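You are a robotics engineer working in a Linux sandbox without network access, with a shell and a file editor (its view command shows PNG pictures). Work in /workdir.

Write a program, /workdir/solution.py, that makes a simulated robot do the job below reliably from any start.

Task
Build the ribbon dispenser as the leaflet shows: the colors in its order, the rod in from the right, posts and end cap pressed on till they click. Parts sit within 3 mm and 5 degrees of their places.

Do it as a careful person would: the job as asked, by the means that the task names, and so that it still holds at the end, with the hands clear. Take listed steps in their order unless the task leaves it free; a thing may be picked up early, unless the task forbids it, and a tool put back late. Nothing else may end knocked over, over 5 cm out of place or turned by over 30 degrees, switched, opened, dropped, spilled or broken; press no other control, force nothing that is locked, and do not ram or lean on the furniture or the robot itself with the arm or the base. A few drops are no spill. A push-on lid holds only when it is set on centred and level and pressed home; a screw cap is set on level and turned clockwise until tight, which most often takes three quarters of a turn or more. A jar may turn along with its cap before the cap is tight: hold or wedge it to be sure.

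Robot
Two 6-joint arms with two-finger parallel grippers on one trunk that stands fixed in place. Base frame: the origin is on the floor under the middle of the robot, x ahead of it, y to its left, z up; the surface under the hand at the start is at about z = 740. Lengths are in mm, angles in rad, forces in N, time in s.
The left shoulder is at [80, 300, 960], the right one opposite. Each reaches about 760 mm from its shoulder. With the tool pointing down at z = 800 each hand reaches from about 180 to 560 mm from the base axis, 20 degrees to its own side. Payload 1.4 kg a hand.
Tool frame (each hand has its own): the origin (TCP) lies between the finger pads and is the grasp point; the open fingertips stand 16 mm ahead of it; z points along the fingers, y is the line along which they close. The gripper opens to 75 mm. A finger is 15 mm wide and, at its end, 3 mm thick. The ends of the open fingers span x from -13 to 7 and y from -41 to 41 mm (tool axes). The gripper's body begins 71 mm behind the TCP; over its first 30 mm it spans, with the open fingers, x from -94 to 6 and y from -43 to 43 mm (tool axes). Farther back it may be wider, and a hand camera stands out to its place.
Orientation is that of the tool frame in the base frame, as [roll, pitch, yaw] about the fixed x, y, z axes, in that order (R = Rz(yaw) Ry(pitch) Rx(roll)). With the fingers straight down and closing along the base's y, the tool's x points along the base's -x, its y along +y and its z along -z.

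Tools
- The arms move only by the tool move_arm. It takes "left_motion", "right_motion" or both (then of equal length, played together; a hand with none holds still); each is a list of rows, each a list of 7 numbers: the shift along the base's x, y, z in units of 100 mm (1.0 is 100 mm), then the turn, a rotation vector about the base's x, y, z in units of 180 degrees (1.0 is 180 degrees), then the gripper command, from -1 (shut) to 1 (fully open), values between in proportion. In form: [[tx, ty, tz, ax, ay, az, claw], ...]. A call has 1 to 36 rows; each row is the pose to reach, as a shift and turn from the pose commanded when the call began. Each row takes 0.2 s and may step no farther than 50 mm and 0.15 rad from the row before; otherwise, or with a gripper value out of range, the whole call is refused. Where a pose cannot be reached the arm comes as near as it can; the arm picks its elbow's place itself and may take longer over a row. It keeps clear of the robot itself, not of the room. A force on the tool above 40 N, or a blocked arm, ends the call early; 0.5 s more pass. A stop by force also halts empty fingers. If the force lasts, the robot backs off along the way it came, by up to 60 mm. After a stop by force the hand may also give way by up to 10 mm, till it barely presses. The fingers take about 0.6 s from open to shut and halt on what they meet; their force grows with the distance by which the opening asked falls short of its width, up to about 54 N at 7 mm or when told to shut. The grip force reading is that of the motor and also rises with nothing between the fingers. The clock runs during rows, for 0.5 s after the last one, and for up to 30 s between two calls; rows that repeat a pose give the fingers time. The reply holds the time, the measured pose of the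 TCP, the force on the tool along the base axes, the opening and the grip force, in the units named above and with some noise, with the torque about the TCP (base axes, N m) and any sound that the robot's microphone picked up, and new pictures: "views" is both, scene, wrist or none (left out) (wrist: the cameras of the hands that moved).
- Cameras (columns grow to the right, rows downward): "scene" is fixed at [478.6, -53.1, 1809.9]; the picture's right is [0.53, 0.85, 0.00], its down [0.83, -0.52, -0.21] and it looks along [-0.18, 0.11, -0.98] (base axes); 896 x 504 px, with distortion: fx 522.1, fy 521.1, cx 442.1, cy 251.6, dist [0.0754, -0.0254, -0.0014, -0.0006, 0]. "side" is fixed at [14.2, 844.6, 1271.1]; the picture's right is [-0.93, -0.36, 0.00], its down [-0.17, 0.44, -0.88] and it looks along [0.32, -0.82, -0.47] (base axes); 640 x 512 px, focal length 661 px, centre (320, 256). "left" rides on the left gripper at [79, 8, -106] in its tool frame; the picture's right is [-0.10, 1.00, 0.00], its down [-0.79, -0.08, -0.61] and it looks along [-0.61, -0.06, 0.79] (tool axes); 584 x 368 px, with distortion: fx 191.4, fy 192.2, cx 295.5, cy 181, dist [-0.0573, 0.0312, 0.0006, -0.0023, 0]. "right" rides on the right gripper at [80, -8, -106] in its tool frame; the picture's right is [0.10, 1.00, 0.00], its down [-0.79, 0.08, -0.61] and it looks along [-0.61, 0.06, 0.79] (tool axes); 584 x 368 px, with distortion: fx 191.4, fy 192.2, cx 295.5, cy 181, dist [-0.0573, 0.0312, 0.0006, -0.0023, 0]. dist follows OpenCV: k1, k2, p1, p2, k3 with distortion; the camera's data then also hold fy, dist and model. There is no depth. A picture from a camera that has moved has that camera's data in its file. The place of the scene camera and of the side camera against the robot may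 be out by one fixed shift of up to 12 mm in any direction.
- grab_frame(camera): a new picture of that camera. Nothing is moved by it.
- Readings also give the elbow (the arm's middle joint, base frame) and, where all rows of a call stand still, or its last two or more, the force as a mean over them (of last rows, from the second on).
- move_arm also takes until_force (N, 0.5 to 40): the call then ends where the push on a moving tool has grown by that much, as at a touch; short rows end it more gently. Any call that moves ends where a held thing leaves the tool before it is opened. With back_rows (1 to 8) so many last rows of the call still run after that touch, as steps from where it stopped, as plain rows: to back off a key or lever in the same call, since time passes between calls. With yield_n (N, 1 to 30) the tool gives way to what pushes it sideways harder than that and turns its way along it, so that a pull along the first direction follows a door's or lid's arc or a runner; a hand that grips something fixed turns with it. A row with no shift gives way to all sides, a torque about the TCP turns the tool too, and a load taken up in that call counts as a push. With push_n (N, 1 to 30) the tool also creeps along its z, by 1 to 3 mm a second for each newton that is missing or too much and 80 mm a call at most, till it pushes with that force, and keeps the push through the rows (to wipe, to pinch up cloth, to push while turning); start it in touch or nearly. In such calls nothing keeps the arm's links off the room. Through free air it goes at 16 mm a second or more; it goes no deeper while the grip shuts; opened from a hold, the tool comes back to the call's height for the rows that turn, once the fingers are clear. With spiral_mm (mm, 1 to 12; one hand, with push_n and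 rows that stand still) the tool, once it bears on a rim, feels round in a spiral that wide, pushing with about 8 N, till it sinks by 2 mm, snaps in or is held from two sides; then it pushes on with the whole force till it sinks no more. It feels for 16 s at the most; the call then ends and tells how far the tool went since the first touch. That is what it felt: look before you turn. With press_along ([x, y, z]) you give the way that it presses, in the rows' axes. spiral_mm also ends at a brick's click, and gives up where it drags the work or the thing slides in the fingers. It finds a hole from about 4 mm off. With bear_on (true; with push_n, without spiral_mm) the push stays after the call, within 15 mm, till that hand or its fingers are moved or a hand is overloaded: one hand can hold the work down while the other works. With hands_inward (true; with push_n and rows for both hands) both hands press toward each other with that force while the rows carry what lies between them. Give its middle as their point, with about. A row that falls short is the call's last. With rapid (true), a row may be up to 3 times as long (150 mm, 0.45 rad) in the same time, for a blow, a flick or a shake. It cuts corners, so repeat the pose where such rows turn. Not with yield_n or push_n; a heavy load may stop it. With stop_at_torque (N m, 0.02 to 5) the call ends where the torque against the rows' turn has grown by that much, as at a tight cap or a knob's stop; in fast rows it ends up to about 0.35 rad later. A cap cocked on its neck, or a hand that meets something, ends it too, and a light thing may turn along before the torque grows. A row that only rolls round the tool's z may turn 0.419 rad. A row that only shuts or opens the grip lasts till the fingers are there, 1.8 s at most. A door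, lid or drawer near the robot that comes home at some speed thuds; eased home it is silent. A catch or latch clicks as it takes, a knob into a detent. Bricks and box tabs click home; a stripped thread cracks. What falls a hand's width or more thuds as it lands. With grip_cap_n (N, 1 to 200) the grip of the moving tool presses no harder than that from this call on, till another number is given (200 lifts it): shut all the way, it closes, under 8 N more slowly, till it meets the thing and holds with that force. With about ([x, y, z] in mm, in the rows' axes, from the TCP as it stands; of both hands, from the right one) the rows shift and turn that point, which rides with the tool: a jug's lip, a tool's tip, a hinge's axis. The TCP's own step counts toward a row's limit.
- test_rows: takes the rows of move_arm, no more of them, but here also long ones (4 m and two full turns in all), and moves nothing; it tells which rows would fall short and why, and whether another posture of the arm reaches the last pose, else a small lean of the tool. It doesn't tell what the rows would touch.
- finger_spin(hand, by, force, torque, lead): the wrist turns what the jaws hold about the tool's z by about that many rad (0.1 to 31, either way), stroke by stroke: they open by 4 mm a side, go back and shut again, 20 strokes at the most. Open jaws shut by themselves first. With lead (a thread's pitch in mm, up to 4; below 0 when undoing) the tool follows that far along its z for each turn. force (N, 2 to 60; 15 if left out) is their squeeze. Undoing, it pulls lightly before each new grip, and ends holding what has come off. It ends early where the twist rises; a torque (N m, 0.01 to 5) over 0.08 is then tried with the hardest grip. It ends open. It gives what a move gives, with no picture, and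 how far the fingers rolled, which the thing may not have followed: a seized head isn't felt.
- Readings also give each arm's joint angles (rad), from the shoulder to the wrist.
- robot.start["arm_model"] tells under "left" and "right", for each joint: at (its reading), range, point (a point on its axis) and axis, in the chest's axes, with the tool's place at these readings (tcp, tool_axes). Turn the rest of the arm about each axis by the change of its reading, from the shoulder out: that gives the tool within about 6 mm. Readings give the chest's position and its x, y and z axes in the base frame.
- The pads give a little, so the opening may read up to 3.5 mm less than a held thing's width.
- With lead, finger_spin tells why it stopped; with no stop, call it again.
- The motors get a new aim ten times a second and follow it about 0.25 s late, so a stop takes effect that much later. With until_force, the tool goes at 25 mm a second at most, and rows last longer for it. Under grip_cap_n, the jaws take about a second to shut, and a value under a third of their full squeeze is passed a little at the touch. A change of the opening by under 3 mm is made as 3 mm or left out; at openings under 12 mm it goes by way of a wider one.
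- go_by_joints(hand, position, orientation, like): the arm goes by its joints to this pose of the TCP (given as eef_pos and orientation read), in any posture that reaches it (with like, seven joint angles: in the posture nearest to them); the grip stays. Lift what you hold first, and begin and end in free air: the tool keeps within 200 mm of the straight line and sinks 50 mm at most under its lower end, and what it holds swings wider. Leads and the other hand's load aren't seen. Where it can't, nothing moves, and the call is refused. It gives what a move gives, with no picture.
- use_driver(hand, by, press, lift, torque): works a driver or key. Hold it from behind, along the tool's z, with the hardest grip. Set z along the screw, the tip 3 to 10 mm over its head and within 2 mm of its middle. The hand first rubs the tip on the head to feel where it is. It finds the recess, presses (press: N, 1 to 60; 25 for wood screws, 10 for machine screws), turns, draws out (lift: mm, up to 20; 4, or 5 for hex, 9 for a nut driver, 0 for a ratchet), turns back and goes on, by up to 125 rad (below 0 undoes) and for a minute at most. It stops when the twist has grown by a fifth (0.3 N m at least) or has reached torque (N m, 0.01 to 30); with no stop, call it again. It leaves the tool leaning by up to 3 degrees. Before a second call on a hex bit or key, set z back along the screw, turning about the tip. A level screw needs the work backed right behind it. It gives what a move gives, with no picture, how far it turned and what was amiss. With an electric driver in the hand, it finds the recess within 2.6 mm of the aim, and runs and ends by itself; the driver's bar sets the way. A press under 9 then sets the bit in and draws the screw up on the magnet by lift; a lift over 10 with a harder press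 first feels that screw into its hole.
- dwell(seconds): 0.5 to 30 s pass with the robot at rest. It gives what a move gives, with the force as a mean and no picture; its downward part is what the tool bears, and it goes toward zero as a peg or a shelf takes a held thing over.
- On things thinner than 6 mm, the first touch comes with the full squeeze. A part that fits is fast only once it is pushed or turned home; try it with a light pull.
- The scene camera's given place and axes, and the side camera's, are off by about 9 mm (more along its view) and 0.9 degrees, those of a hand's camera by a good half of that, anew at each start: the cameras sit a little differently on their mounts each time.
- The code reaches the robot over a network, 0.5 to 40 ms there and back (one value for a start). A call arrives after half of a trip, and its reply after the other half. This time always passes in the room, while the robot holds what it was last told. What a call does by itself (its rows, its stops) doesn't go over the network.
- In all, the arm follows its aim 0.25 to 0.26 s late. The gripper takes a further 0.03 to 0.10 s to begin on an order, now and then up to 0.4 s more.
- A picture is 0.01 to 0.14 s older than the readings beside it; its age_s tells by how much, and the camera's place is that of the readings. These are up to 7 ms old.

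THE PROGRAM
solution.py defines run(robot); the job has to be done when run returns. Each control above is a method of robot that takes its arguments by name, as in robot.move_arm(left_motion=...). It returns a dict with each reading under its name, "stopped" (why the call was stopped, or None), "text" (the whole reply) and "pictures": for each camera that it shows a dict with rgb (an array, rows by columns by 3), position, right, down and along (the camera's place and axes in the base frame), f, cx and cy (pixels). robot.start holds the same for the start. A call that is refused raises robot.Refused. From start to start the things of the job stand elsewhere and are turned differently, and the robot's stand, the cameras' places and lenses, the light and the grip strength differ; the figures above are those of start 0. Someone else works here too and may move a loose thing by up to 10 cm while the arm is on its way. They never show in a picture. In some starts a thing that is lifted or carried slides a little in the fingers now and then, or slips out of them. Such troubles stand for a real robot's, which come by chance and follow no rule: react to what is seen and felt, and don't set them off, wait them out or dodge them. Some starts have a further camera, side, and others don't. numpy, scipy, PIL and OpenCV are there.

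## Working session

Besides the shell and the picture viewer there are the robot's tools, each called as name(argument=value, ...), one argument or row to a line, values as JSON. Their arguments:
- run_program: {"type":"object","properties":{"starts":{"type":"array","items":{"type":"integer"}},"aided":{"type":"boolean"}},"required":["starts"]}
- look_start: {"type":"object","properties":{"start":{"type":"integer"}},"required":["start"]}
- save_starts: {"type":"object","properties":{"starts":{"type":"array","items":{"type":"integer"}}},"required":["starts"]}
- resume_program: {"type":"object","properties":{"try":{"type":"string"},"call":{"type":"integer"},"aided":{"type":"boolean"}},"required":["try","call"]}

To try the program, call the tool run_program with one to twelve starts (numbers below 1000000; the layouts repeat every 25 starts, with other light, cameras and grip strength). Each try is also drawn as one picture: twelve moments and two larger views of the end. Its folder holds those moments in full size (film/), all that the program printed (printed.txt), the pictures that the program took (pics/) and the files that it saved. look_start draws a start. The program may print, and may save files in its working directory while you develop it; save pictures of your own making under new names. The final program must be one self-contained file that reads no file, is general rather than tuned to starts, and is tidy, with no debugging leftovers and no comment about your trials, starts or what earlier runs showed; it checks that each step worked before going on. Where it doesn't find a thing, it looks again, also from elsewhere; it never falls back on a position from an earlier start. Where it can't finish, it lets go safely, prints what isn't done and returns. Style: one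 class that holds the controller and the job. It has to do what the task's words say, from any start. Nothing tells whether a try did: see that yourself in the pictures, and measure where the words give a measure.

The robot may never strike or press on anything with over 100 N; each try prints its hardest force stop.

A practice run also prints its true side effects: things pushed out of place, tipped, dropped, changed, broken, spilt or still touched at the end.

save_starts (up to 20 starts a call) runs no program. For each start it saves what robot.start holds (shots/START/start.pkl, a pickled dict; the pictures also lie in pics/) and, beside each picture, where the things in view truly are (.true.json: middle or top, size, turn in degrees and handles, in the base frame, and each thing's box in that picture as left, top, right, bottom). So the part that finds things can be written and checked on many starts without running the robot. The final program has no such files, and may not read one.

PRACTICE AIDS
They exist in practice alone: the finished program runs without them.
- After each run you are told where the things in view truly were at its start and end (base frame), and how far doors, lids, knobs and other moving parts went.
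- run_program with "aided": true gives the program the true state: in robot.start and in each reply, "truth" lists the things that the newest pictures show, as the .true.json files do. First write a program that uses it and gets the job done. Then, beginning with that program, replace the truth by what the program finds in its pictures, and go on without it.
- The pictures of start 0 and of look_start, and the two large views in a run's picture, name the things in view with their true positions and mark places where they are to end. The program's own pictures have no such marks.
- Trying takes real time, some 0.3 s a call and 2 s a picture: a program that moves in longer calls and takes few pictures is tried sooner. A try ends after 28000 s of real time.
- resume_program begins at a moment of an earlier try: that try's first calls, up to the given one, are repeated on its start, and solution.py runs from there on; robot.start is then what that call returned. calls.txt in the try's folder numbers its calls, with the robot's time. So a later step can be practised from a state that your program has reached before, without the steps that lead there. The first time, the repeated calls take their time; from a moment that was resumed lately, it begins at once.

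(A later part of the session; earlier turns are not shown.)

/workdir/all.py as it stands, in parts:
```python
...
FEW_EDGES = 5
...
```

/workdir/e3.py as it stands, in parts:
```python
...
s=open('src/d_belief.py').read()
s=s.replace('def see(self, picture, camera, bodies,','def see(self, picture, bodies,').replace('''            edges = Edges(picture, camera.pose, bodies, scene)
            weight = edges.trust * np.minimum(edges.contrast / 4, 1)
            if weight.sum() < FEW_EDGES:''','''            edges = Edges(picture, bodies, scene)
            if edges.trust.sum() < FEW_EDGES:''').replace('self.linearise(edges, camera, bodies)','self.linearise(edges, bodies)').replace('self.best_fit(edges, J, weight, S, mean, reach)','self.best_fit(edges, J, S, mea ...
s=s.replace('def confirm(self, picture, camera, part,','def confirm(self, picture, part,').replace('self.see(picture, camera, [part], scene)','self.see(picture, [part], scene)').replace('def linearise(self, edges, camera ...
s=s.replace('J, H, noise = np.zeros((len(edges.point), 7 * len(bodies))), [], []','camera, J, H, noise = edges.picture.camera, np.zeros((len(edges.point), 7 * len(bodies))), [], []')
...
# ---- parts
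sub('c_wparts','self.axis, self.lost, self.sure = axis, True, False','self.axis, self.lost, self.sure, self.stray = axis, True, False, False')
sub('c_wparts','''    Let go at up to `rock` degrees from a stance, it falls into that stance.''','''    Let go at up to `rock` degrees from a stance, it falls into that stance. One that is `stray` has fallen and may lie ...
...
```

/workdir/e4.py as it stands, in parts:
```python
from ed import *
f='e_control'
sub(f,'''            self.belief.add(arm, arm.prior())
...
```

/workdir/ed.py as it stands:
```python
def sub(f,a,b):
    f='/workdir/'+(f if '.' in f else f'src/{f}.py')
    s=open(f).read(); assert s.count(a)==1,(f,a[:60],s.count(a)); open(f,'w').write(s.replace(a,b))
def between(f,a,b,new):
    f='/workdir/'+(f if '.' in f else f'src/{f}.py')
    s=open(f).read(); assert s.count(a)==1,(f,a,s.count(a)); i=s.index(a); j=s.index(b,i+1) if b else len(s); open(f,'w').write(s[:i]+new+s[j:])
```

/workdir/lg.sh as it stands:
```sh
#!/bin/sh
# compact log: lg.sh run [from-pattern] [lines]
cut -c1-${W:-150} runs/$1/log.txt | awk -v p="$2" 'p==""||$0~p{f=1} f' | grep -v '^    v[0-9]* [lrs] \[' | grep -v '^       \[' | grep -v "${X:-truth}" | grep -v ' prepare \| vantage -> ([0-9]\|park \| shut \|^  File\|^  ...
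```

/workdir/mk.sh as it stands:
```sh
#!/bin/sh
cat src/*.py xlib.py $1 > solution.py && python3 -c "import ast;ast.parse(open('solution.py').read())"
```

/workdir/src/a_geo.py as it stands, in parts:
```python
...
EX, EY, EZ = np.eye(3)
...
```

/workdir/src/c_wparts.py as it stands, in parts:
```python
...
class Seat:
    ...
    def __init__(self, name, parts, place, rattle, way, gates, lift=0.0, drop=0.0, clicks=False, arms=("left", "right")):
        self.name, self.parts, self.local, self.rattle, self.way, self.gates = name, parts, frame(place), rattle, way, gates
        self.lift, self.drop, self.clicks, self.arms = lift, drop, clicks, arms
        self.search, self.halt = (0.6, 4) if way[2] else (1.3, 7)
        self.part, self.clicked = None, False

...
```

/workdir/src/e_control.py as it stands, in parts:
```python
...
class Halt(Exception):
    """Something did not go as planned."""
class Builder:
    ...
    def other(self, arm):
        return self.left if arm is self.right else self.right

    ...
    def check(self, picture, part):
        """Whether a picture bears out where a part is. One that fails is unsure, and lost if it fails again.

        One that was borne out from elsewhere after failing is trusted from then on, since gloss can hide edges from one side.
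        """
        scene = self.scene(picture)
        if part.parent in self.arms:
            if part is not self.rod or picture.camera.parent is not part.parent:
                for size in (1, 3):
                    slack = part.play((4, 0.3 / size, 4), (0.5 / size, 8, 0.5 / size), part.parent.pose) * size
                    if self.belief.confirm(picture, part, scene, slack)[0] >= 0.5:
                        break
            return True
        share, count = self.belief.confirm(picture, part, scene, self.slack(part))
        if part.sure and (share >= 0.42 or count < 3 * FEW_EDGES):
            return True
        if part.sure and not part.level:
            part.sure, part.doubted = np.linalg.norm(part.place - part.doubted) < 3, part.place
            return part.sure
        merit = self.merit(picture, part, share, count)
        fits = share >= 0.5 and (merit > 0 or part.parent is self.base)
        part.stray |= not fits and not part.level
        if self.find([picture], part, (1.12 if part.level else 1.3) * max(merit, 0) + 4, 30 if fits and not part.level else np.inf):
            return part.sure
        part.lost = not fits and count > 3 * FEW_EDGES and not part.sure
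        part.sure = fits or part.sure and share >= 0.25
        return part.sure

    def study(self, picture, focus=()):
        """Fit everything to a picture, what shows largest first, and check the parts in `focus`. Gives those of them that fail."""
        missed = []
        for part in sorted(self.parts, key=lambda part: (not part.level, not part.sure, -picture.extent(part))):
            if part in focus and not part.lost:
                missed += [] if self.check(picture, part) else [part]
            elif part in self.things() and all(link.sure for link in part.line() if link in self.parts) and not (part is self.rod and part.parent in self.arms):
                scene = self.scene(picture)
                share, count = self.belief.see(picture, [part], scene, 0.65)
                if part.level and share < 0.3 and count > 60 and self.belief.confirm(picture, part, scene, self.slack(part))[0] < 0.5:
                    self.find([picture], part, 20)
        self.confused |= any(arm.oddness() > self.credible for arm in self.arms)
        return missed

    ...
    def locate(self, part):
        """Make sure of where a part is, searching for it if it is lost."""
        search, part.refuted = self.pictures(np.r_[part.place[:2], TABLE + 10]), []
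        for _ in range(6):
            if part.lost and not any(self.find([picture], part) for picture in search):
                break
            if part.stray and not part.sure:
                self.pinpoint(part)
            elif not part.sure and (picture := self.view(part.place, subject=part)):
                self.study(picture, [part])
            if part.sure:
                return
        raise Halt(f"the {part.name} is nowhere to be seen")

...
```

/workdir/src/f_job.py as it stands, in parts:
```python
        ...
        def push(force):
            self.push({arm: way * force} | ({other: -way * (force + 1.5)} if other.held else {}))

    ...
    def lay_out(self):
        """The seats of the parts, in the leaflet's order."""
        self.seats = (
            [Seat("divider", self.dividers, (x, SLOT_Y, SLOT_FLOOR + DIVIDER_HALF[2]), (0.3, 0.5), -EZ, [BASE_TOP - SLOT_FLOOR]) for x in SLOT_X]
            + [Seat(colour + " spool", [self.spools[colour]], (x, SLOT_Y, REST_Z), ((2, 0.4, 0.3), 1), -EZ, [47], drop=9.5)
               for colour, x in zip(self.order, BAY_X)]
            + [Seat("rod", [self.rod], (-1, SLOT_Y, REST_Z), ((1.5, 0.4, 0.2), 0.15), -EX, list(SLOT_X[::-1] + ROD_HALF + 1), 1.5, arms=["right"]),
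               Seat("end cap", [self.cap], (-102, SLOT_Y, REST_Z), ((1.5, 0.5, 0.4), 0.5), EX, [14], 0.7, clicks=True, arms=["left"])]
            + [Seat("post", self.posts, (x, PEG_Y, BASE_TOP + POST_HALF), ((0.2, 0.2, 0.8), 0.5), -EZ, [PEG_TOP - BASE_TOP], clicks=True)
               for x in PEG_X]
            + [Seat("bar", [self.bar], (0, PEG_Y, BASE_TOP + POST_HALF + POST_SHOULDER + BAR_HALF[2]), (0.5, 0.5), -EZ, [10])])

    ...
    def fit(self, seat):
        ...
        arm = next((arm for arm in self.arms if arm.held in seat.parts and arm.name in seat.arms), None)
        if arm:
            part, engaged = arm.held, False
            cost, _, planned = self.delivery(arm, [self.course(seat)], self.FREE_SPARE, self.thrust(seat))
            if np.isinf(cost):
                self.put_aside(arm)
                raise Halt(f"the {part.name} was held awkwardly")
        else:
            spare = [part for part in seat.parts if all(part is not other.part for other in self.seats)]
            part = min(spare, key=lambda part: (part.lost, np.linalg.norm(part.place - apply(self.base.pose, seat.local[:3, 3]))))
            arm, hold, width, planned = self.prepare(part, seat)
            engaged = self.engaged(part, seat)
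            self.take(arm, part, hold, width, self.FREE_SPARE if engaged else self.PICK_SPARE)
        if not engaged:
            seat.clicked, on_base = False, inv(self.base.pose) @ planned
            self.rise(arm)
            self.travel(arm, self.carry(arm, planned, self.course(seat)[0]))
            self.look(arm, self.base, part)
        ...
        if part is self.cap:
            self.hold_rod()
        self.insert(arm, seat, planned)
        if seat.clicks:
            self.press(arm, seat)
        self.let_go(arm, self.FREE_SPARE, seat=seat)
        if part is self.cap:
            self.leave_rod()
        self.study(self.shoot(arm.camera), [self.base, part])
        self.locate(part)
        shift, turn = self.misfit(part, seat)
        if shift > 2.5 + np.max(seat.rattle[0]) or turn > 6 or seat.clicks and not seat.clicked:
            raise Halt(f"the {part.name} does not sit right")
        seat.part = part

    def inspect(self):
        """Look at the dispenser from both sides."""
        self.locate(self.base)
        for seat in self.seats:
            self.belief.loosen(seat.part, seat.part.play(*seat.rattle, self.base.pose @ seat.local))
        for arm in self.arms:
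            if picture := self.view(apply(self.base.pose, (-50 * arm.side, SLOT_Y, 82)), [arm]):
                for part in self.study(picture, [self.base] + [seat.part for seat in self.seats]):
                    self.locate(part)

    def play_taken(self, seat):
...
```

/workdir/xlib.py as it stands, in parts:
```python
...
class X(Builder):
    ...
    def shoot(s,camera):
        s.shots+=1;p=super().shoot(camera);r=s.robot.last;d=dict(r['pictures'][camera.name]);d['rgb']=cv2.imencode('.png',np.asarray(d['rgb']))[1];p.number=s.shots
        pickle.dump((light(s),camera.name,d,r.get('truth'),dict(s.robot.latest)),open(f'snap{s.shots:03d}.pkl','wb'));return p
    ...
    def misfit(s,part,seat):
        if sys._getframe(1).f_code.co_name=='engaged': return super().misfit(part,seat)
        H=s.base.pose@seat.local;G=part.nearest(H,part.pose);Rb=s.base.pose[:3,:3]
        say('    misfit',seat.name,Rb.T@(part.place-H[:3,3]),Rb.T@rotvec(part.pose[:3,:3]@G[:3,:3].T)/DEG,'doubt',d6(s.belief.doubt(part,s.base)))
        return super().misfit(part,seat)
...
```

View /workdir/tmp/a.png

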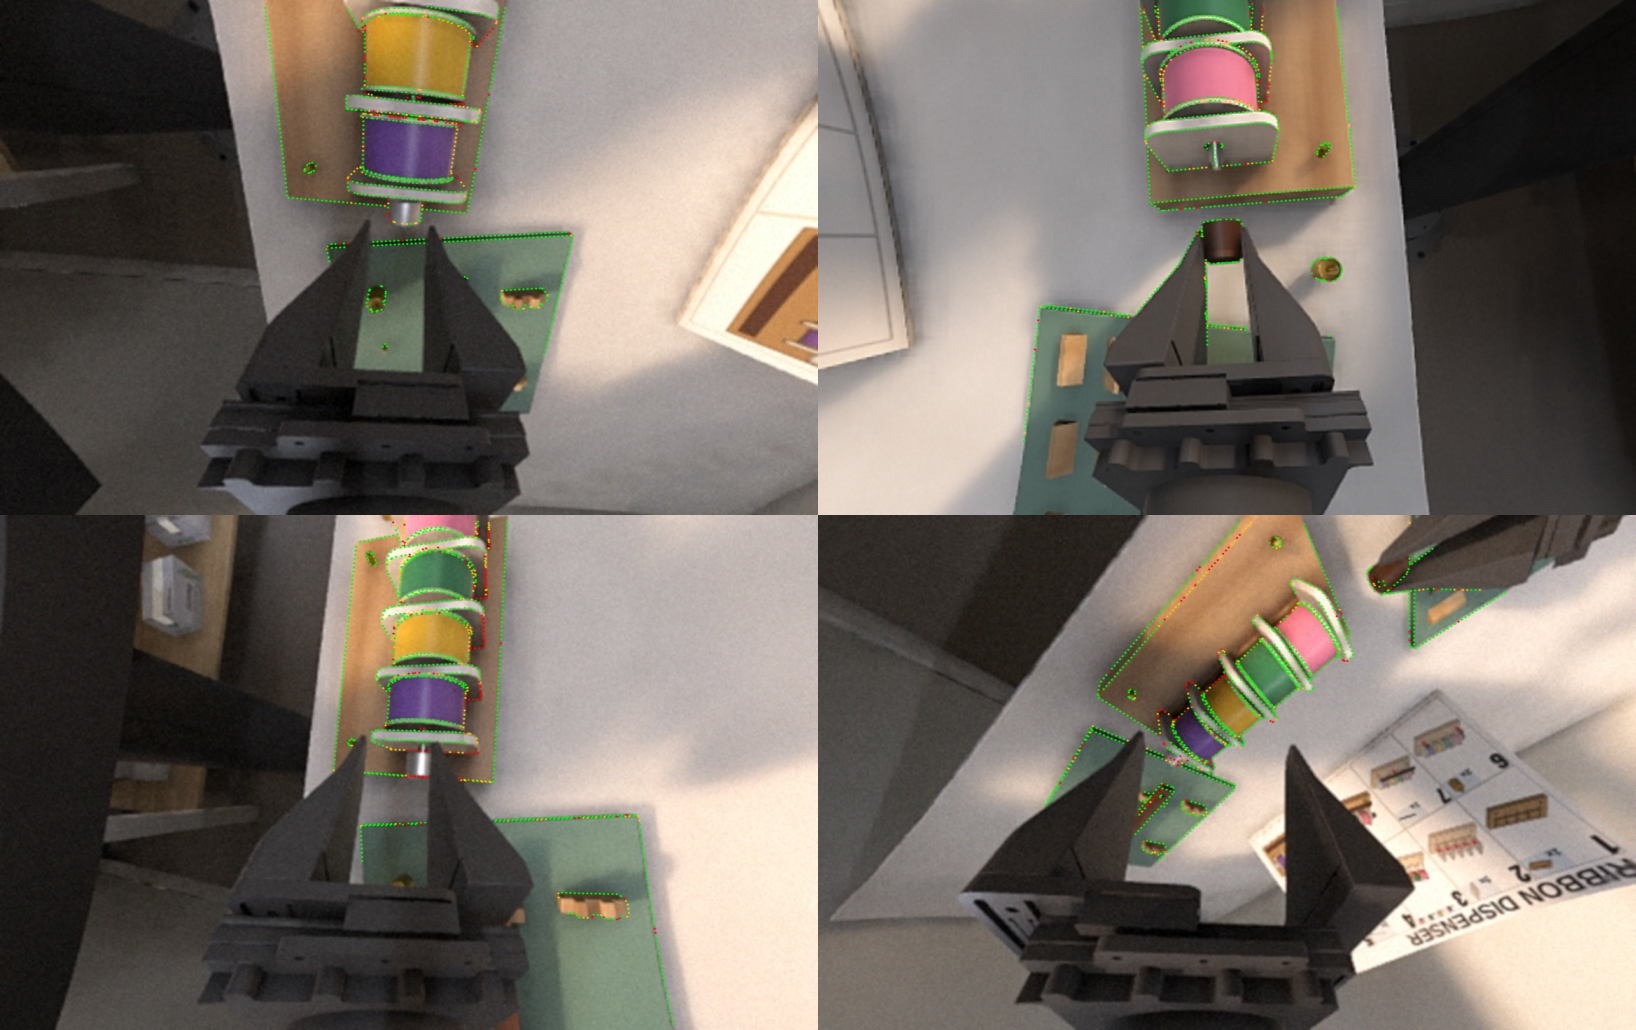

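```bash
cd /workdir && sed -n 275,306p runs/023_start19/log.txt | cut -c1-170; grep -n "def rod_shape" -A12 src/b_shapes.py; grep -n "^[A-Z_, ]* = " src/b_shapes.py | cut -c1-190 | tail -22
```

```text
    v56 r [base,rod] rod 9 end 9 bar9 
        truth spool rod [483, -178, 791] -178.0 91
228 378s insert right rod <482 -62 806|yaw -89 lean -10 side 0>
      off 215.1 [ 0.  -1.6 -2.7] F [-0.9  0.6 -0.5]
        truth spool rod [483, -172, 792] -178.0 91
  vantage -> (3.9 <372 -139 807|yaw -29 lean 49 side 4>) 0.1s
    v57 r [base,rod] rod 9 end 7 bar9 post7 
    v58 l [base,rod] rod 9 base6 base6 purp8 yell8 rod8 rod8 bar8 post9 divi8 divi8 end 10 
        truth spool rod [484, -161, 793] -178.0 90
    v59 r [base,rod] rod 9 bar9 end 8 post6 
    v60 l [base,rod] rod 9 base7 base6 purp8 yell8 rod8 rod7 bar8 post9 divi8 divi9 end 9 
      off 198.3 [ 0.  -1.7 -4.2] F [ 1.2 -0.4 -0.2]
        truth spool rod [484, -160, 795] -179.0 90
      off 197.1 [ 0.  -1.  -1.7] F [-0.8 -0.1 -0.8]
        truth spool rod [484, -147, 795] -179.0 90
      off 183.3 [ 0.  -1.  -2.4] F [ 0.6 -0.5 -0.5]
238 391s park left
        truth spool rod [483, -105, 795] -179.0 90
      off 142.1 [ 0.  -1.1 -1.7] F [ 0.  -1.  -0.9]
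        truth spool rod [483, -65, 796] -179.0 90
      off 101.1 [ 0.  -0.9 -1. ] F [-1.3 -0.2  0.2]
        truth spool rod [484, -23, 796] -179.0 90
      off 59.2 [ 0.  -0.1 -1.1] F [-0.8  0.  -0.2]
        truth spool rod [482, 19, 795] -179.0 90
      off 16.6 [ 0.  -1.2 -1.7] F [-0.7  0.1 -0.1]
        truth spool rod [482, 35, 796] -179.0 90
        truth spool rod [481, 32, 794] -179.0 90
    v61 r [base,rod] base9 rod 9 purp7 yell7 rod6 rod5 divi7 divi8 post9 divi6 
    misfit rod [ 2.3 -0.1  0. ] [ 0. -0. -0.] doubt [0.9 0.4 0.2 0.  0.1 0.1]
247 412s fit end cap
247 412s prepare end cap end cap
  plan -> (right <-6 0 11|yaw -180 lean -30 side 0> 22 <618 33 759|yaw 61 lean 50 side 0> <622 42 751|yaw 21 lean 90 side 0>) 2.6s
130:def rod_shape():
131-    shaft = lathe([(-ROD_HALF, 0.9), (-ROD_HALF + 6, ROD_R), (HEAD_FROM, ROD_R)], "steel", axis=0)
132-    shaft.core, shaft.girth = np.array([[(-ROD_HALF + 4, 0, 0), (HEAD_FROM - 3, 0, 0)]]), ROD_R
133-    return [shaft, lathe([(HEAD_FROM, HEAD_R), (ROD_HALF, HEAD_R)], "steel", axis=0)]
134-
135-
136-def cap_shape():
137-    return [lathe([(-CAP_HALF, 8.1), (-CAP_HALF + 3.8, CAP_R), (CAP_HALF, CAP_R)], "walnut", axis=0),
138-            lathe([(0, 4.3), (CAP_HALF + 0.05, 4.3)], "bore", axis=0, trust=0.3)]
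139-
140-
141-def post_shape():
142-    return [lathe([(-POST_HALF, POST_R), (POST_SHOULDER, POST_R)], "brass"),
74:BASE_HALF, BASE_TOP = (108.0, 68.0), 26.0
75:SLOT_X, SLOT_Y, SLOT_FLOOR = 42.0 * np.arange(-2, 3), 20.0, 14.0
76:BAY_X = (SLOT_X[1:] + SLOT_X[:-1]) / 2
77:PEG_X, PEG_Y, PEG_TOP = (-84.0, 84.0), -48.0, 36.0
78:REST_Z = 54.0
80:DIVIDER_HALF, DIVIDER_HOLE = (3.0, 35.0, 31.0), 10.5
81:SPOOL_R, SPOOL_HALF = 28.0, 15.0
82:ROD_HALF, ROD_R, HEAD_R, HEAD_FROM = 105.0, 3.0, 11.0, 89.0
83:CAP_HALF, CAP_R = 11.0, 11.0
84:POST_HALF, POST_R, POST_SHOULDER = 15.0, 8.0, 4.0
85:BAR_HALF = (98.0, 9.0, 4.5)
86:BOARD_HALF, BOARD_TOP, BENCH_HALF = (130.0, 110.0), 8.0, 700.0
87:RACK_X, RACK_Y = 46.0 * np.arange(-2, 3), -55.0
88:NEST_X, NEST_Y, NEST_Z = 64.0 * np.arange(-1.5, 2), 61.3, 36.0
89:ROD_REST, BAR_REST, CAP_REST = (0.0, 71.3, 24.0), (0.0, 5.3, 20.5), (75.0, -70.4, 19.0)
90:STUD_X, STUD_Y = (-80.0, -10.0), -70.0
92:SHEET_HALF, SHEET_HEIGHT, SHEET_LEAN = 210.0, 297.0, 60 * DEG
93:SHEET_PRINT = ((-200, 66, 276, 294, 0.4), (-198, -135, 172, 205, 0.6), (-112, -52, 168, 212, 0.25), (-35, 30, 170, 212, 0.35),
96:SHEET_SPOOLS = (((108, 74), (-6.5, 90.5)), ((130, 74), (11.5, 85.5)), ((151, 74), (28.5, 80.5)), ((172.5, 74), (45.5, 76)))
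97:RIBBONS = ("green", "pink", "purple", "yellow")
99:FINGER = ((15.5, -1.5, 4.3, 0, 2.6), (10, -6.5, 5.5, 0, 3.4), (-5, -20, 5.6, 0, 6.1), (-18, -31, 6.2, 0.6, 8.6),
101:HAND_BALLS = np.array([(x, side * y, z, r) for side in (-1, 1) for x, y, z, r in (
```

```bash
cd /workdir && python3 - <<'E'
from ed import *
sub('e_control','''        One that was borne out from elsewhere after failing is trusted from then on, since gloss can hide edges from one side.
''','''        Gloss can hide edges from one side, so a part is trusted once it was borne out from elsewhere, or found to sit in its seat.
''')
sub('e_control','''        if part.sure and (share >= 0.42 or count < 3 * FEW_EDGES):
''','''        if part.sure and (share >= 0.42 or count < 3 * FEW_EDGES) or self.seated(part):
''')
sub('e_control','''    def study(self, picture, focus=()):''','''    def seated(self, part):
        return any(part is seat.part for seat in self.seats)

    def study(self, picture, focus=()):''')
sub('e_control','''            if part.sure:
                return
        raise Halt(f"the {part.name} is nowhere''','''            if part.sure or self.seated(part):
                return
        raise Halt(f"the {part.name} is nowhere''')
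sub('f_job','''        self.study(self.shoot(arm.camera), [self.base, part])
        self.locate(part)
        shift, turn = self.misfit(part, seat)
        if shift > 2.5 + np.max(seat.rattle[0]) or turn > 6 or seat.clicks and not seat.clicked:
            raise Halt(f"the {part.name} does not sit right")
        seat.part = part
''','''        if not seat.clicked and part is not self.rod:
            self.study(self.shoot(arm.camera), [self.base, part])
            self.locate(part)
            shift, turn = self.misfit(part, seat)
            if shift > 2.5 + np.max(seat.rattle[0]) or turn > 6 or seat.clicks and (seat.presses < 3 or shift > 2):
                raise Halt(f"the {part.name} does not sit right")
        seat.part = part
''')
sub('f_job','''            spare = [part for part in seat.parts if all(part is not other.part for other in self.seats)]
            part = min(spare, key''','''            spare = [part for part in seat.parts if not self.seated(part)]
            part = min(spare, key''')
sub('f_job','''        push(0)

''','''        push(0)
        seat.presses += 1

''')
sub('f_job','((1.5, 0.4, 0.2), 0.15), -EX','((3, 0.4, 0.2), 0.15), -EX')
sub('c_wparts','self.part, self.clicked = None, False','self.part, self.clicked, self.presses = None, False, 0')
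sub('f_job','''                for part in self.study(picture, [self.base] + [seat.part for seat in self.seats]):
                    self.locate(part)
''','''                self.study(picture, [self.base] + [seat.part for seat in self.seats])
''')
E
for s in 8 1 17; do echo == $s; grep -h "misfit\| fit \| adjust\|inspect" runs/023_start$s/log.txt | cut -c1-60 | tail -24 | sed 's/ *misfit//' | tr '\n' ';'; echo; done; grep -c "slid\|slip" runs/023_start*/log.txt
```

```text
== 8
 divider [-0.8  0.1 -0.3] [-0.1 -1.6 -0. ] doubt [; pink spool [ 0.8  0.2 -0.3] [ 0.  -1.  -0.1] doub; green spool [ 0.6 -0.2 -0.7] [-0.  -0.  -0.3] dou; yellow spool [-1.4  0.2 -0.3] [ 0.   1.6 -0.2] do; purple spool [-1.5 -0.2 -0.3] [0.  1.3 0.4] doubt; rod [-1.4 -0.1  0. ] [ 0. -0. -0.] doubt [1.6 0.6; end cap [-0.4 -1.2 -0.4] [-0.  -0.3 -0.3] doubt [; post [-0.1 -0.2 -0.1] [-0.1  0.  -0. ] doubt [0.3; post [ 0.1 -0.  -0.1] [-0.1  0.   0. ] doubt [0.2; bar [ 0.5 -0.3  0.4] [ 0.5 -0.2 -0.1] doubt [0.2 ; divider [-0.  -0.5 -0.6] [-0.2 -0.4  0.2] doubt [; divider [-0.1 -0.5 -0.5] [-0.  -0.2  0.2] doubt [; divider [ 0.1 -0.2 -0.4] [-0.2 -0.1  0.1] doubt [; divider [ 0.3 -0.1 -0.4] [-0.2  0.2 -0. ] doubt [; divider [-0.8  0.1 -0.3] [-0.1 -1.6 -0. ] doubt [; pink spool [ 0.8  0.2 -0.3] [ 0.  -1.  -0.1] doub; green spool [ 0.6 -0.2 -0.7] [-0.  -0.  -0.3] dou; yellow spool [-1.4  0.2 -0.3] [ 0.   1.6 -0.2] do; purple spool [-1.5 -0.2 -0.3] [0.  1.3 0.4] doubt; rod [-1.4 -0.1  0. ] [ 0. -0. -0.] doubt [1.6 0.6; end cap [-0.4 -1.2 -0.4] [-0.  -0.3 -0.3] doubt [; post [-0.1 -0.2 -0.1] [-0.1  0.  -0. ] doubt [0.3; post [ 0.1 -0.  -0.1] [-0.1  0.   0. ] doubt [0.2; bar [ 0.5 -0.3  0.4] [ 0.5 -0.2 -0.1] doubt [0.2 ;
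== 1
 divider [-0.3  0.1  0.1] [ 0.  -0.9 -0.1] doubt [; pink spool [-0.7 -0.5 -0.2] [ 0.  -0.9 -0.2] doub; green spool [ 0.  -0.6 -0.4] [0.  0.7 0.3] doubt ; yellow spool [-0.9 -0.4 -0.2] [ 0.   0.5 -0.1] do; purple spool [-1.2  0.4 -0.7] [-0.   0.4 -0.5] do; rod [-0.5 -0.  -0. ] [ 0.  0. -0.] doubt [1.7 0.5; end cap [-0.6 -0.6 -1. ] [-0.  -0.1 -0.1] doubt [; post [-0.   0.1 -0.1] [-0.1  0.   0. ] doubt [0.2; post [ 0.   0.1 -0.4] [ 0.1 -0.  -0. ] doubt [0.3; bar [-0.3 -0.2  0.3] [-0.   0.1 -0. ] doubt [0.3 ; divider [ 0.  -0.4 -0.6] [-0.2 -0.3  0.2] doubt [; divider [ 0.2 -0.3 -0.5] [-0.1 -0.3  0.1] doubt [; divider [ 0.3 -0.2 -0.7] [ 0.2 -0.1 -0.3] doubt [; divider [ 0.4 -0.  -0.8] [-0.2  0.1 -0.1] doubt [; divider [-0.3  0.1  0.1] [ 0.  -0.9 -0.1] doubt [; pink spool [-0.7 -0.5 -0.2] [ 0.  -0.9 -0.2] doub; green spool [ 0.  -0.6 -0.4] [0.  0.7 0.3] doubt ; yellow spool [-0.9 -0.4 -0.2] [ 0.   0.5 -0.1] do; purple spool [-1.2  0.4 -0.7] [-0.   0.4 -0.5] do; rod [-0.5 -0.  -0. ] [ 0.  0. -0.] doubt [1.7 0.5; end cap [-0.6 -0.6 -1. ] [-0.  -0.1 -0.1] doubt [; post [-0.   0.1 -0.1] [-0.1  0.   0. ] doubt [0.2; post [ 0.   0.1 -0.4] [ 0.1 -0.  -0. ] doubt [0.3; bar [-0.3 -0.2  0.3] [-0.   0.1 -0. ] doubt [0.3 ;
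== 17
 divider [ 0.2  0.  -0.2] [ 0. -0. -0.] doubt [0.2; pink spool [1.9 0.2 0. ] [ 0.  -1.3  0.1] doubt [; green spool [-0.3 -0.  -0.3] [ 0.  -0.9 -0.6] dou; yellow spool [-0.9 -0.4  0.1] [-0.   0.3 -1.2] do; purple spool [-0.7  1.  -0.1] [-0.   0.1 -0.2] do; rod [ 0.6 -0.1 -0. ] [-0.  0. -0.] doubt [0.9 0.5; end cap [ 0.5 -0.6 -0.7] [ 0.  -0.2 -0. ] doubt [; post [-0.2  0.1 -0.3] [-0.   0.1  0. ] doubt [0.2; post [-0.   0.1  0.3] [ 0.1 -0.1 -0. ] doubt [0.3; bar [-0.5  0.3  0.7] [-0.   0.1  0.1] doubt [0.5 ; divider [ 0.3 -0.2 -0.5] [-0.1  0.4  0.2] doubt [; divider [-0.2 -0.2 -0.5] [-0.1 -0.3  0.1] doubt [; divider [ 0.3 -0.4 -0.4] [ 0.1 -0.2  0.1] doubt [; divider [ 0.5 -0.4 -0.4] [-0.1 -0.1  0. ] doubt [; divider [ 0.2  0.  -0.2] [ 0. -0. -0.] doubt [0.2; pink spool [1.9 0.2 0. ] [ 0.  -1.3  0.1] doubt [; green spool [-0.3 -0.  -0.3] [ 0.  -0.9 -0.6] dou; yellow spool [-0.9 -0.4  0.1] [-0.   0.3 -1.2] do; purple spool [-0.7  1.  -0.1] [-0.   0.1 -0.2] do; rod [ 0.6 -0.1 -0. ] [-0.  0. -0.] doubt [0.9 0.5; end cap [ 0.5 -0.6 -0.7] [ 0.  -0.2 -0. ] doubt [; post [-0.2  0.1 -0.3] [-0.   0.1  0. ] doubt [0.2; post [-0.   0.1  0.3] [ 0.1 -0.1 -0. ] doubt [0.3; bar [-0.5  0.3  0.7] [-0.   0.1  0.1] doubt [0.5 ;
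runs/023_start1/log.txt:0
runs/023_start17/log.txt:0
runs/023_start19/log.txt:0
runs/023_start8/log.txt:0
```

```bash
cd /workdir && ls runs/023_start8 | grep -v "^snap\|^v[0-9]\|^state" ; cat > ev.sh <<'E'
#!/bin/sh
# ev.sh NNN : troubles of each start of a run
for d in runs/$1_start*; do echo "== $d $(grep -h '^END' $d/log.txt) adj:$(grep -c ' adjust ' $d/log.txt) pin:$(grep -c ' pinpoint ' $d/log.txt) cal:$(grep -c ' calibrate' $d/log.txt) sets:$(grep -c ' set_down ' $d/log.txt)"; grep -h "HALT\|FAILED\|CRASH\|INJECT\|GAVE\|   !" $d/log.txt | grep -v "heard: snap\|heard: click" | cut -c1-130 | awk '!s[$0]++' | head -${2:-8}; done
E
chmod +x ev.sh; ./ev.sh 023; ./mk.sh
```

```text
calls.txt
film
film.png
log.txt
pics
printed.txt
solution.py
== runs/023_start1 END 14 102 pictures, cpu 92 odd [10, 34] adj:0 pin:0 cal:3 sets:4
== runs/023_start17 END 14 113 pictures, cpu 101 odd [12, 13] adj:0 pin:0 cal:3 sets:5
HALT the base lies otherwise than was thought
== runs/023_start19 END 10 110 pictures, cpu 112 odd [20, 26] adj:0 pin:8 cal:1 sets:3
HALT the rod is not where it was
HALT the rod is nowhere to be seen
CRASH ile "solution.py", line 1647, in locate
== runs/023_start8 END 14 86 pictures, cpu 83 odd [14, 23] adj:0 pin:0 cal:1 sets:3
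```

run_program(
  starts=[19,6,14,34,11,20],
  aided=true,
)

```text
start 19: the program ran to its end; ended at 630 s after 374 calls; force stops 0; side effects: none; picture: runs/024_start19/film.png
truly, at the start (base frame, mm): dispenser base middle [536.0, 67.0, 758.0], turned 148.0 degrees; white divider middle [493.0, 458.0, 779.0], turned -98.0 degrees; white divider middle [487.0, 412.0, 779.0], turned -98.0 degrees; white divider middle [480.0, 367.0, 779.0], turned -98.0 degrees; white divider middle [473.0, 321.0, 779.0], turned -98.0 degrees; white divider middle [467.0, 276.0, 779.0], turned -98.0 degrees; pink ribbon spool middle [590.0, 318.0, 776.0], turned -8.0 degrees; green ribbon spool middle [581.0, 255.0, 776.0], turned -8.0 degrees; yellow ribbon spool middle [609.0, 445.0, 776.0], turned -8.0 degrees; purple ribbon spool middle [599.0, 382.0, 776.0], turned -8.0 degrees; spool rod middle [617.0, -220.0, 764.0], turned -171.0 degrees; dark guide bar middle [552.0, -229.0, 760.0], turned -81.0 degrees; rod end cap middle [490.0, -315.0, 759.0], turned 9.0 degrees; brass guide post middle [466.0, -162.0, 763.0], turned 99.0 degrees; brass guide post middle [477.0, -215.0, 756.0], turned 136.0 degrees; rod board middle [547.0, -230.0, 752.0], turned -81.0 degrees
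truly, at the end (base frame, mm): dispenser base middle [466.0, 42.0, 758.0], turned -88.0 degrees; white divider middle [489.0, -41.0, 785.0], turned -88.0 degrees; white divider middle [487.0, 1.0, 785.0], turned -88.0 degrees; white divider middle [486.0, 43.0, 785.0], turned -88.0 degrees; white divider middle [484.0, 86.0, 785.0], turned -87.0 degrees; white divider middle [482.0, 127.0, 785.0], turned -88.0 degrees; pink ribbon spool middle [483.0, 107.0, 794.0], turned -178.0 degrees; green ribbon spool middle [485.0, 63.0, 794.0], turned -178.0 degrees; yellow ribbon spool middle [487.0, 23.0, 794.0], turned -178.0 degrees; purple ribbon spool middle [488.0, -18.0, 794.0], turned 2.0 degrees; spool rod middle [485.0, 43.0, 794.0], turned -177.0 degrees; dark guide bar middle [418.0, 40.0, 791.0], turned -88.0 degrees; rod end cap middle [480.0, 144.0, 794.0], turned -177.0 degrees; brass guide post middle [414.0, 124.0, 781.0], turned 97.0 degrees; brass guide post middle [422.0, -44.0, 781.0], turned -78.0 degrees; rod board middle [545.0, -231.0, 752.0], turned -81.0 degrees
The dispenser is built.

start 6: the program ran to its end; ended at 632 s after 346 calls; force stops 0; side effects: none; picture: runs/024_start6/film.png
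truly, at the start (base frame, mm): dispenser base middle [361.0, 76.0, 758.0], turned 156.0 degrees; white divider middle [320.0, 447.0, 779.0], turned -85.0 degrees; white divider middle [323.0, 401.0, 779.0], turned -85.0 degrees; white divider middle [327.0, 355.0, 779.0], turned -85.0 degrees; white divider middle [331.0, 309.0, 779.0], turned -85.0 degrees; white divider middle [335.0, 264.0, 779.0], turned -85.0 degrees; pink ribbon spool middle [445.0, 333.0, 776.0], turned 5.0 degrees; green ribbon spool middle [451.0, 269.0, 776.0], turned 5.0 degrees; yellow ribbon spool middle [435.0, 460.0, 776.0], turned 5.0 degrees; purple ribbon spool middle [440.0, 397.0, 776.0], turned 5.0 degrees; spool rod middle [466.0, -189.0, 764.0], turned -173.0 degrees; dark guide bar middle [401.0, -196.0, 760.0], turned -83.0 degrees; rod end cap middle [335.0, -279.0, 759.0], turned 7.0 degrees; brass guide post middle [264.0, -160.0, 748.0], turned -178.0 degrees; brass guide post middle [342.0, -161.0, 756.0], turned 28.0 degrees; spool board middle [382.0, 360.0, 750.0], turned -85.0 degrees
truly, at the end (base frame, mm): dispenser base middle [390.0, 73.0, 758.0], turned -93.0 degrees; white divider middle [405.0, -11.0, 785.0], turned -93.0 degrees; white divider middle [408.0, 30.0, 785.0], turned -93.0 degrees; white divider middle [410.0, 72.0, 785.0], turned -93.0 degrees; white divider middle [412.0, 114.0, 785.0], turned -93.0 degrees; white divider middle [414.0, 156.0, 785.0], turned -93.0 degrees; pink ribbon spool middle [414.0, 136.0, 794.0], turned 177.0 degrees; green ribbon spool middle [412.0, 92.0, 794.0], turned 177.0 degrees; yellow ribbon spool middle [407.0, 50.0, 794.0], turned -3.0 degrees; purple ribbon spool middle [406.0, 11.0, 794.0], turned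 -3.0 degrees; spool rod middle [410.0, 72.0, 794.0], turned 177.0 degrees; dark guide bar middle [342.0, 77.0, 791.0], turned -93.0 degrees; rod end cap middle [415.0, 173.0, 794.0], turned 177.0 degrees; brass guide post middle [337.0, -8.0, 781.0], turned -58.0 degrees; brass guide post middle [347.0, 160.0, 781.0], turned -24.0 degrees; spool board middle [382.0, 360.0, 750.0], turned -85.0 degrees
The dispenser is built.

start 14: the program ran to its end; ended at 730 s after 395 calls; force stops 0; side effects: none; picture: runs/024_start14/film.png
truly, at the start (base frame, mm): dispenser base middle [331.0, 151.0, 758.0], turned -159.0 degrees; white divider middle [259.0, 568.0, 779.0], turned -82.0 degrees; white divider middle [265.0, 522.0, 779.0], turned -82.0 degrees; white divider middle [271.0, 477.0, 779.0], turned -82.0 degrees; white divider middle [277.0, 431.0, 779.0], turned -82.0 degrees; white divider middle [284.0, 386.0, 779.0], turned -82.0 degrees; pink ribbon spool middle [390.0, 461.0, 776.0], turned 8.0 degrees; green ribbon spool middle [399.0, 397.0, 776.0], turned 8.0 degrees; yellow ribbon spool middle [373.0, 587.0, 776.0], turned 8.0 degrees; purple ribbon spool middle [382.0, 524.0, 776.0], turned 8.0 degrees; spool rod middle [436.0, -111.0, 764.0], turned 180.0 degrees; dark guide bar middle [370.0, -109.0, 760.0], turned -90.0 degrees; rod end cap middle [294.0, -184.0, 759.0], turned 0.0 degrees; brass guide post middle [276.0, 0.0, 756.0], turned -153.0 degrees; brass guide post middle [323.0, -65.0, 756.0], turned -90.0 degrees; rod board middle [365.0, -109.0, 752.0], turned -90.0 degrees
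truly, at the end (base frame, mm): dispenser base middle [413.0, 159.0, 758.0], turned -91.0 degrees; white divider middle [432.0, 74.0, 785.0], turned -91.0 degrees; white divider middle [432.0, 116.0, 785.0], turned -91.0 degrees; white divider middle [432.0, 159.0, 785.0], turned -91.0 degrees; white divider middle [433.0, 201.0, 785.0], turned -90.0 degrees; white divider middle [433.0, 243.0, 785.0], turned -91.0 degrees; pink ribbon spool middle [432.0, 221.0, 794.0], turned -1.0 degrees; green ribbon spool middle [432.0, 179.0, 794.0], turned -1.0 degrees; yellow ribbon spool middle [433.0, 140.0, 794.0], turned -180.0 degrees; purple ribbon spool middle [432.0, 97.0, 794.0], turned 0.0 degrees; spool rod middle [432.0, 158.0, 794.0], turned 179.0 degrees; dark guide bar middle [364.0, 160.0, 791.0], turned -91.0 degrees; rod end cap middle [433.0, 259.0, 794.0], turned 180.0 degrees; brass guide post middle [366.0, 243.0, 781.0], turned 67.0 degrees; brass guide post middle [364.0, 75.0, 781.0], turned 151.0 degrees; spool board middle [326.0, 484.0, 750.0], turned -82.0 degrees
The dispenser is built.

start 34: the program ran to its end; ended at 673 s after 361 calls; force stops 0; side effects: none; picture: runs/024_start34/film.png
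truly, at the start (base frame, mm): dispenser base middle [494.0, 25.0, 758.0], turned 146.0 degrees; white divider middle [326.0, 392.0, 779.0], turned -87.0 degrees; white divider middle [328.0, 346.0, 779.0], turned -87.0 degrees; white divider middle [331.0, 300.0, 779.0], turned -87.0 degrees; white divider middle [334.0, 254.0, 779.0], turned -87.0 degrees; white divider middle [336.0, 208.0, 779.0], turned -87.0 degrees; pink ribbon spool middle [449.0, 274.0, 776.0], turned 3.0 degrees; green ribbon spool middle [452.0, 210.0, 776.0], turned 3.0 degrees; yellow ribbon spool middle [441.0, 402.0, 776.0], turned 3.0 degrees; purple ribbon spool middle [445.0, 338.0, 776.0], turned 3.0 degrees; spool rod middle [518.0, -291.0, 764.0], turned -168.0 degrees; dark guide bar middle [454.0, -303.0, 760.0], turned -78.0 degrees; rod end cap middle [395.0, -391.0, 759.0], turned 12.0 degrees; brass guide post middle [341.0, -237.0, 756.0], turned 115.0 degrees; brass guide post middle [378.0, -288.0, 756.0], turned -86.0 degrees; spool board middle [386.0, 303.0, 750.0], turned -87.0 degrees
truly, at the end (base frame, mm): dispenser base middle [392.0, 7.0, 758.0], turned -90.0 degrees; white divider middle [412.0, -76.0, 785.0], turned -90.0 degrees; white divider middle [412.0, -34.0, 785.0], turned -90.0 degrees; white divider middle [412.0, 7.0, 785.0], turned -90.0 degrees; white divider middle [411.0, 50.0, 785.0], turned -90.0 degrees; white divider middle [411.0, 91.0, 785.0], turned -90.0 degrees; pink ribbon spool middle [412.0, 71.0, 794.0], turned 0.0 degrees; green ribbon spool middle [413.0, 29.0, 794.0], turned -180.0 degrees; yellow ribbon spool middle [411.0, -12.0, 794.0], turned 1.0 degrees; purple ribbon spool middle [412.0, -54.0, 794.0], turned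 0.0 degrees; spool rod middle [411.0, 8.0, 794.0], turned -180.0 degrees; dark guide bar middle [344.0, 6.0, 791.0], turned 90.0 degrees; rod end cap middle [410.0, 109.0, 794.0], turned -180.0 degrees; brass guide post middle [344.0, -77.0, 781.0], turned -152.0 degrees; brass guide post middle [344.0, 91.0, 781.0], turned 42.0 degrees; rod board middle [448.0, -304.0, 752.0], turned -78.0 degrees
The dispenser is built.

start 11: the program ran to its end; ended at 825 s after 482 calls; force stops 0; side effects: none; picture: runs/024_start11/film.png
truly, at the start (base frame, mm): dispenser base middle [463.0, -60.0, 758.0], turned -17.0 degrees; white divider middle [385.0, 345.0, 779.0], turned -93.0 degrees; white divider middle [383.0, 299.0, 779.0], turned -93.0 degrees; white divider middle [380.0, 253.0, 779.0], turned -93.0 degrees; white divider middle [378.0, 207.0, 779.0], turned -93.0 degrees; white divider middle [376.0, 161.0, 779.0], turned -93.0 degrees; pink ribbon spool middle [494.0, 215.0, 776.0], turned -3.0 degrees; green ribbon spool middle [491.0, 151.0, 776.0], turned -3.0 degrees; yellow ribbon spool middle [501.0, 343.0, 776.0], turned -3.0 degrees; purple ribbon spool middle [498.0, 279.0, 776.0], turned -3.0 degrees; spool rod middle [601.0, -323.0, 764.0], turned 177.0 degrees; dark guide bar middle [536.0, -319.0, 760.0], turned -93.0 degrees; rod end cap middle [457.0, -390.0, 759.0], turned -3.0 degrees; brass guide post middle [454.0, -219.0, 756.0], turned -9.0 degrees; brass guide post middle [471.0, -278.0, 756.0], turned -116.0 degrees; spool board middle [435.0, 250.0, 750.0], turned -93.0 degrees
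truly, at the end (base frame, mm): dispenser base middle [411.0, 34.0, 758.0], turned -86.0 degrees; white divider middle [437.0, -50.0, 785.0], turned -86.0 degrees; white divider middle [433.0, -6.0, 791.0], turned -86.0 degrees; white divider middle [431.0, 38.0, 785.0], turned -86.0 degrees; white divider middle [427.0, 78.0, 785.0], turned -86.0 degrees; white divider middle [424.0, 119.0, 785.0], turned -86.0 degrees; pink ribbon spool middle [425.0, 98.0, 794.0], turned 4.0 degrees; green ribbon spool middle [429.0, 60.0, 794.0], turned 4.0 degrees; yellow ribbon spool middle [433.0, 14.0, 794.0], turned 5.0 degrees; purple ribbon spool middle [437.0, -30.0, 794.0], turned 4.0 degrees; spool rod middle [338.0, -262.0, 748.0], turned -172.0 degrees; dark guide bar middle [536.0, -319.0, 760.0], turned -93.0 degrees; rod end cap middle [458.0, -390.0, 759.0], turned -2.0 degrees; brass guide post middle [369.0, -231.0, 755.0], turned -130.0 degrees; brass guide post middle [372.0, -198.0, 755.0], turned -75.0 degrees; rod board middle [531.0, -319.0, 752.0], turned -93.0 degrees
Stopped, because the rod was held awkwardly.
Not done: rod, end cap, post, post, bar

start 20: the program ran to its end; ended at 739 s after 414 calls; force stops 0; side effects: none; picture: runs/024_start20/film.png
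truly, at the start (base frame, mm): dispenser base middle [471.0, 181.0, 758.0], turned 159.0 degrees; white divider middle [346.0, 575.0, 779.0], turned -81.0 degrees; white divider middle [354.0, 529.0, 779.0], turned -81.0 degrees; white divider middle [361.0, 484.0, 779.0], turned -81.0 degrees; white divider middle [369.0, 439.0, 779.0], turned -81.0 degrees; white divider middle [376.0, 393.0, 779.0], turned -81.0 degrees; pink ribbon spool middle [481.0, 471.0, 776.0], turned 9.0 degrees; green ribbon spool middle [491.0, 408.0, 776.0], turned 9.0 degrees; yellow ribbon spool middle [460.0, 598.0, 776.0], turned 9.0 degrees; purple ribbon spool middle [471.0, 534.0, 776.0], turned 9.0 degrees; spool rod middle [520.0, -130.0, 764.0], turned -172.0 degrees; dark guide bar middle [454.0, -138.0, 760.0], turned -82.0 degrees; rod end cap middle [390.0, -223.0, 759.0], turned 8.0 degrees; brass guide post middle [374.0, -100.0, 756.0], turned 174.0 degrees; brass guide post middle [402.0, -133.0, 756.0], turned 8.0 degrees; rod board middle [449.0, -139.0, 752.0], turned -82.0 degrees
truly, at the end (base frame, mm): dispenser base middle [399.0, 122.0, 758.0], turned -90.0 degrees; white divider middle [418.0, 38.0, 785.0], turned -90.0 degrees; white divider middle [419.0, 80.0, 785.0], turned -91.0 degrees; white divider middle [419.0, 122.0, 785.0], turned -90.0 degrees; white divider middle [420.0, 164.0, 785.0], turned -90.0 degrees; white divider middle [420.0, 205.0, 785.0], turned -90.0 degrees; pink ribbon spool middle [420.0, 185.0, 794.0], turned 0.0 degrees; green ribbon spool middle [420.0, 143.0, 794.0], turned 180.0 degrees; yellow ribbon spool middle [418.0, 102.0, 794.0], turned 180.0 degrees; purple ribbon spool middle [419.0, 60.0, 794.0], turned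 180.0 degrees; spool rod middle [420.0, 122.0, 794.0], turned 180.0 degrees; dark guide bar middle [352.0, 123.0, 791.0], turned -91.0 degrees; rod end cap middle [421.0, 223.0, 794.0], turned 180.0 degrees; brass guide post middle [351.0, 39.0, 781.0], turned -60.0 degrees; brass guide post middle [352.0, 207.0, 781.0], turned -31.0 degrees; spool board middle [416.0, 492.0, 750.0], turned -81.0 degrees
The dispenser is built.
```

```bash
cd /workdir; ./ev.sh 024; grep -h "misfit divider\|misfit.*spool" runs/024_start11/log.txt | head -9 | cut -c1-75; X=zzz W=110 ./lg.sh 024_start11 "fit rod" 60 | grep -v "truth brass\|truth rod end"
```

```text
== runs/024_start11 END 9 107 pictures, cpu 87 odd [21, 18] adj:0 pin:0 cal:1 sets:6
HALT the rod is caught on its way in
HALT the rod has slid in the fingers
HALT the rod was held awkwardly
FAILED the rod was held awkwardly
== runs/024_start14 END 14 92 pictures, cpu 116 odd [31, 28] adj:1 pin:0 cal:1 sets:4
HALT the base lies otherwise than was thought
== runs/024_start19 END 14 80 pictures, cpu 71 odd [18, 28] adj:1 pin:0 cal:1 sets:2
== runs/024_start20 END 14 88 pictures, cpu 98 odd [11, 10] adj:3 pin:1 cal:1 sets:2
HALT the fingers did not close on the end cap
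HALT the end cap has slid in the fingers
== runs/024_start34 END 14 81 pictures, cpu 97 odd [26, 30] adj:1 pin:0 cal:1 sets:3
== runs/024_start6 END 14 81 pictures, cpu 91 odd [42, 29] adj:0 pin:1 cal:1 sets:3
HALT the post is not where it was
    misfit divider [0.4 0.  0. ] [0.  0.4 0.2] doubt [0.2 0.3 0.3 0.5 0.3 0
    misfit divider [ 0.3 -0.   0. ] [-0.   0.1 -0. ] doubt [0.2 0.3 0.3 0.5
    misfit divider [ 0.3 -0.1 -0. ] [ 0.   0.4 -0.2] doubt [0.2 0.3 0.3 0.5
    misfit divider [0.2 0.  0. ] [-0.1 -0.1 -0. ] doubt [0.2 0.3 0.3 0.5 0.
    misfit divider [ 0.5 -0.1 -0. ] [-0.   0.3 -0.1] doubt [0.2 0.3 0.3 0.5
    misfit pink spool [-0.1 -0.8 -0.4] [ 0.  -0.5 -0.1] doubt [0.3 0.3 0.3 
    misfit green spool [-1.   0.1 -0.5] [ 0.  -0.2 -0.3] doubt [0.3 0.3 0.3
    misfit yellow spool [ 3.1  0.  -0.4] [-0.  -0.3  0.2] doubt [0.3 0.3 0.
    misfit purple spool [ 3.5 -0.1  0.1] [-0.  -0.1 -1.4] doubt [0.6 0.2 0.
257 439s fit rod
  plan -> (right <99 -3 10|0 0 20> 22 <433 -117 806|-89 0 0> None) 0.1s
257 439s take right rod <99 -3 10|0 0 20> 22 16
        truth spool rod [600, -323, 778] 179.0 90
        truth spool rod [430, -238, 795] -178.0 91
        truth spool rod [431, -236, 795] -178.0 91
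268 459s insert right rod <433 -117 806|-89 0 0>
      off 215.0 [ 0.  -0.6 -0.8]
        truth spool rod [433, -230, 794] -177.0 91
        truth spool rod [434, -219, 794] -178.0 90
      off 197.8 [ 0.   1.7 -3.1]
        truth spool rod [433, -217, 794] -178.0 90
      off 195.8 [ 0.   1.2 -2. ]
        truth spool rod [433, -206, 794] -179.0 90
      off 184.2 [ 0.   1.8 -1.3]
        truth yellow ribbon spool [431, -41, 796] -21.0 98
        truth spool rod [432, -167, 795] -179.0 90
      off 145.0 [ 0.   1.4 -1.1]
        truth dispenser base [411, -8, 758] -88.0 0
        truth pink ribbon spool [428, 55, 794] 2.0 90
        truth green ribbon spool [430, 15, 794] 0.0 90
        truth yellow ribbon spool [432, -25, 796] -26.0 100
        truth purple ribbon spool [434, -74, 794] 2.0 90
        truth spool rod [433, -152, 793] 178.0 88
      off 128.5 [  0.    5.5 -23.4]
HALT the rod is caught on its way in
        truth yellow ribbon spool [432, -27, 795] -17.0 97
        truth yellow ribbon spool [433, -30, 794] 3.0 90
        truth spool rod [437, -229, 793] 178.0 89
284 490s fit rod
        truth spool rod [439, -230, 854] 178.0 89
        truth spool rod [433, -238, 809] 168.0 83
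288 495s insert right rod <432 -118 805|-89 0 0>
      off 215.2 [ 0.   2.1 -0.1]
        truth spool rod [432, -234, 806] 168.0 83
        truth spool rod [438, -209, 794] -178.0 90
      off 199.0 [ 0.  -0.  -1.9]
        truth spool rod [438, -206, 795] -178.0 90
      off 196.2 [ 0.   0.7 -1.3]
        truth purple ribbon spool [434, -72, 794] 1.0 90
        truth spool rod [437, -194, 794] -178.0 89
      off 184.6 [ 0.   0.3 -1.4]
        truth spool rod [436, -154, 794] -178.0 90
      off 144.3 [ 0.   0.2 -1.3]
        truth dispenser base [411, 1, 758] -87.0 0
        truth pink ribbon spool [427, 65, 794] 3.0 90
        truth green ribbon spool [430, 24, 794] 2.0 90
        truth yellow ribbon spool [432, -15, 796] -24.0 100
        truth purple ribbon spool [435, -62, 794] 3.0 90
        truth spool rod [435, -142, 794] 180.0 89
      off 130.6 [  0.    1.9 -21.8]
        truth yellow ribbon spool [433, -20, 794] 3.0 90
        truth spool rod [437, -215, 792] 179.0 89
304 526s fit rod
        truth spool rod [438, -216, 854] 179.0 89
        truth spool rod [439, -228, 806] 169.0 83
308 532s insert right rod <436 -105 804|-87 5 0>
      off 216.1 [ 0.  -0.7 -3. ]
        truth spool rod [437, -220, 806] 169.0 82
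      off 205.9 [ 0.  -2.3 -0.6]
```

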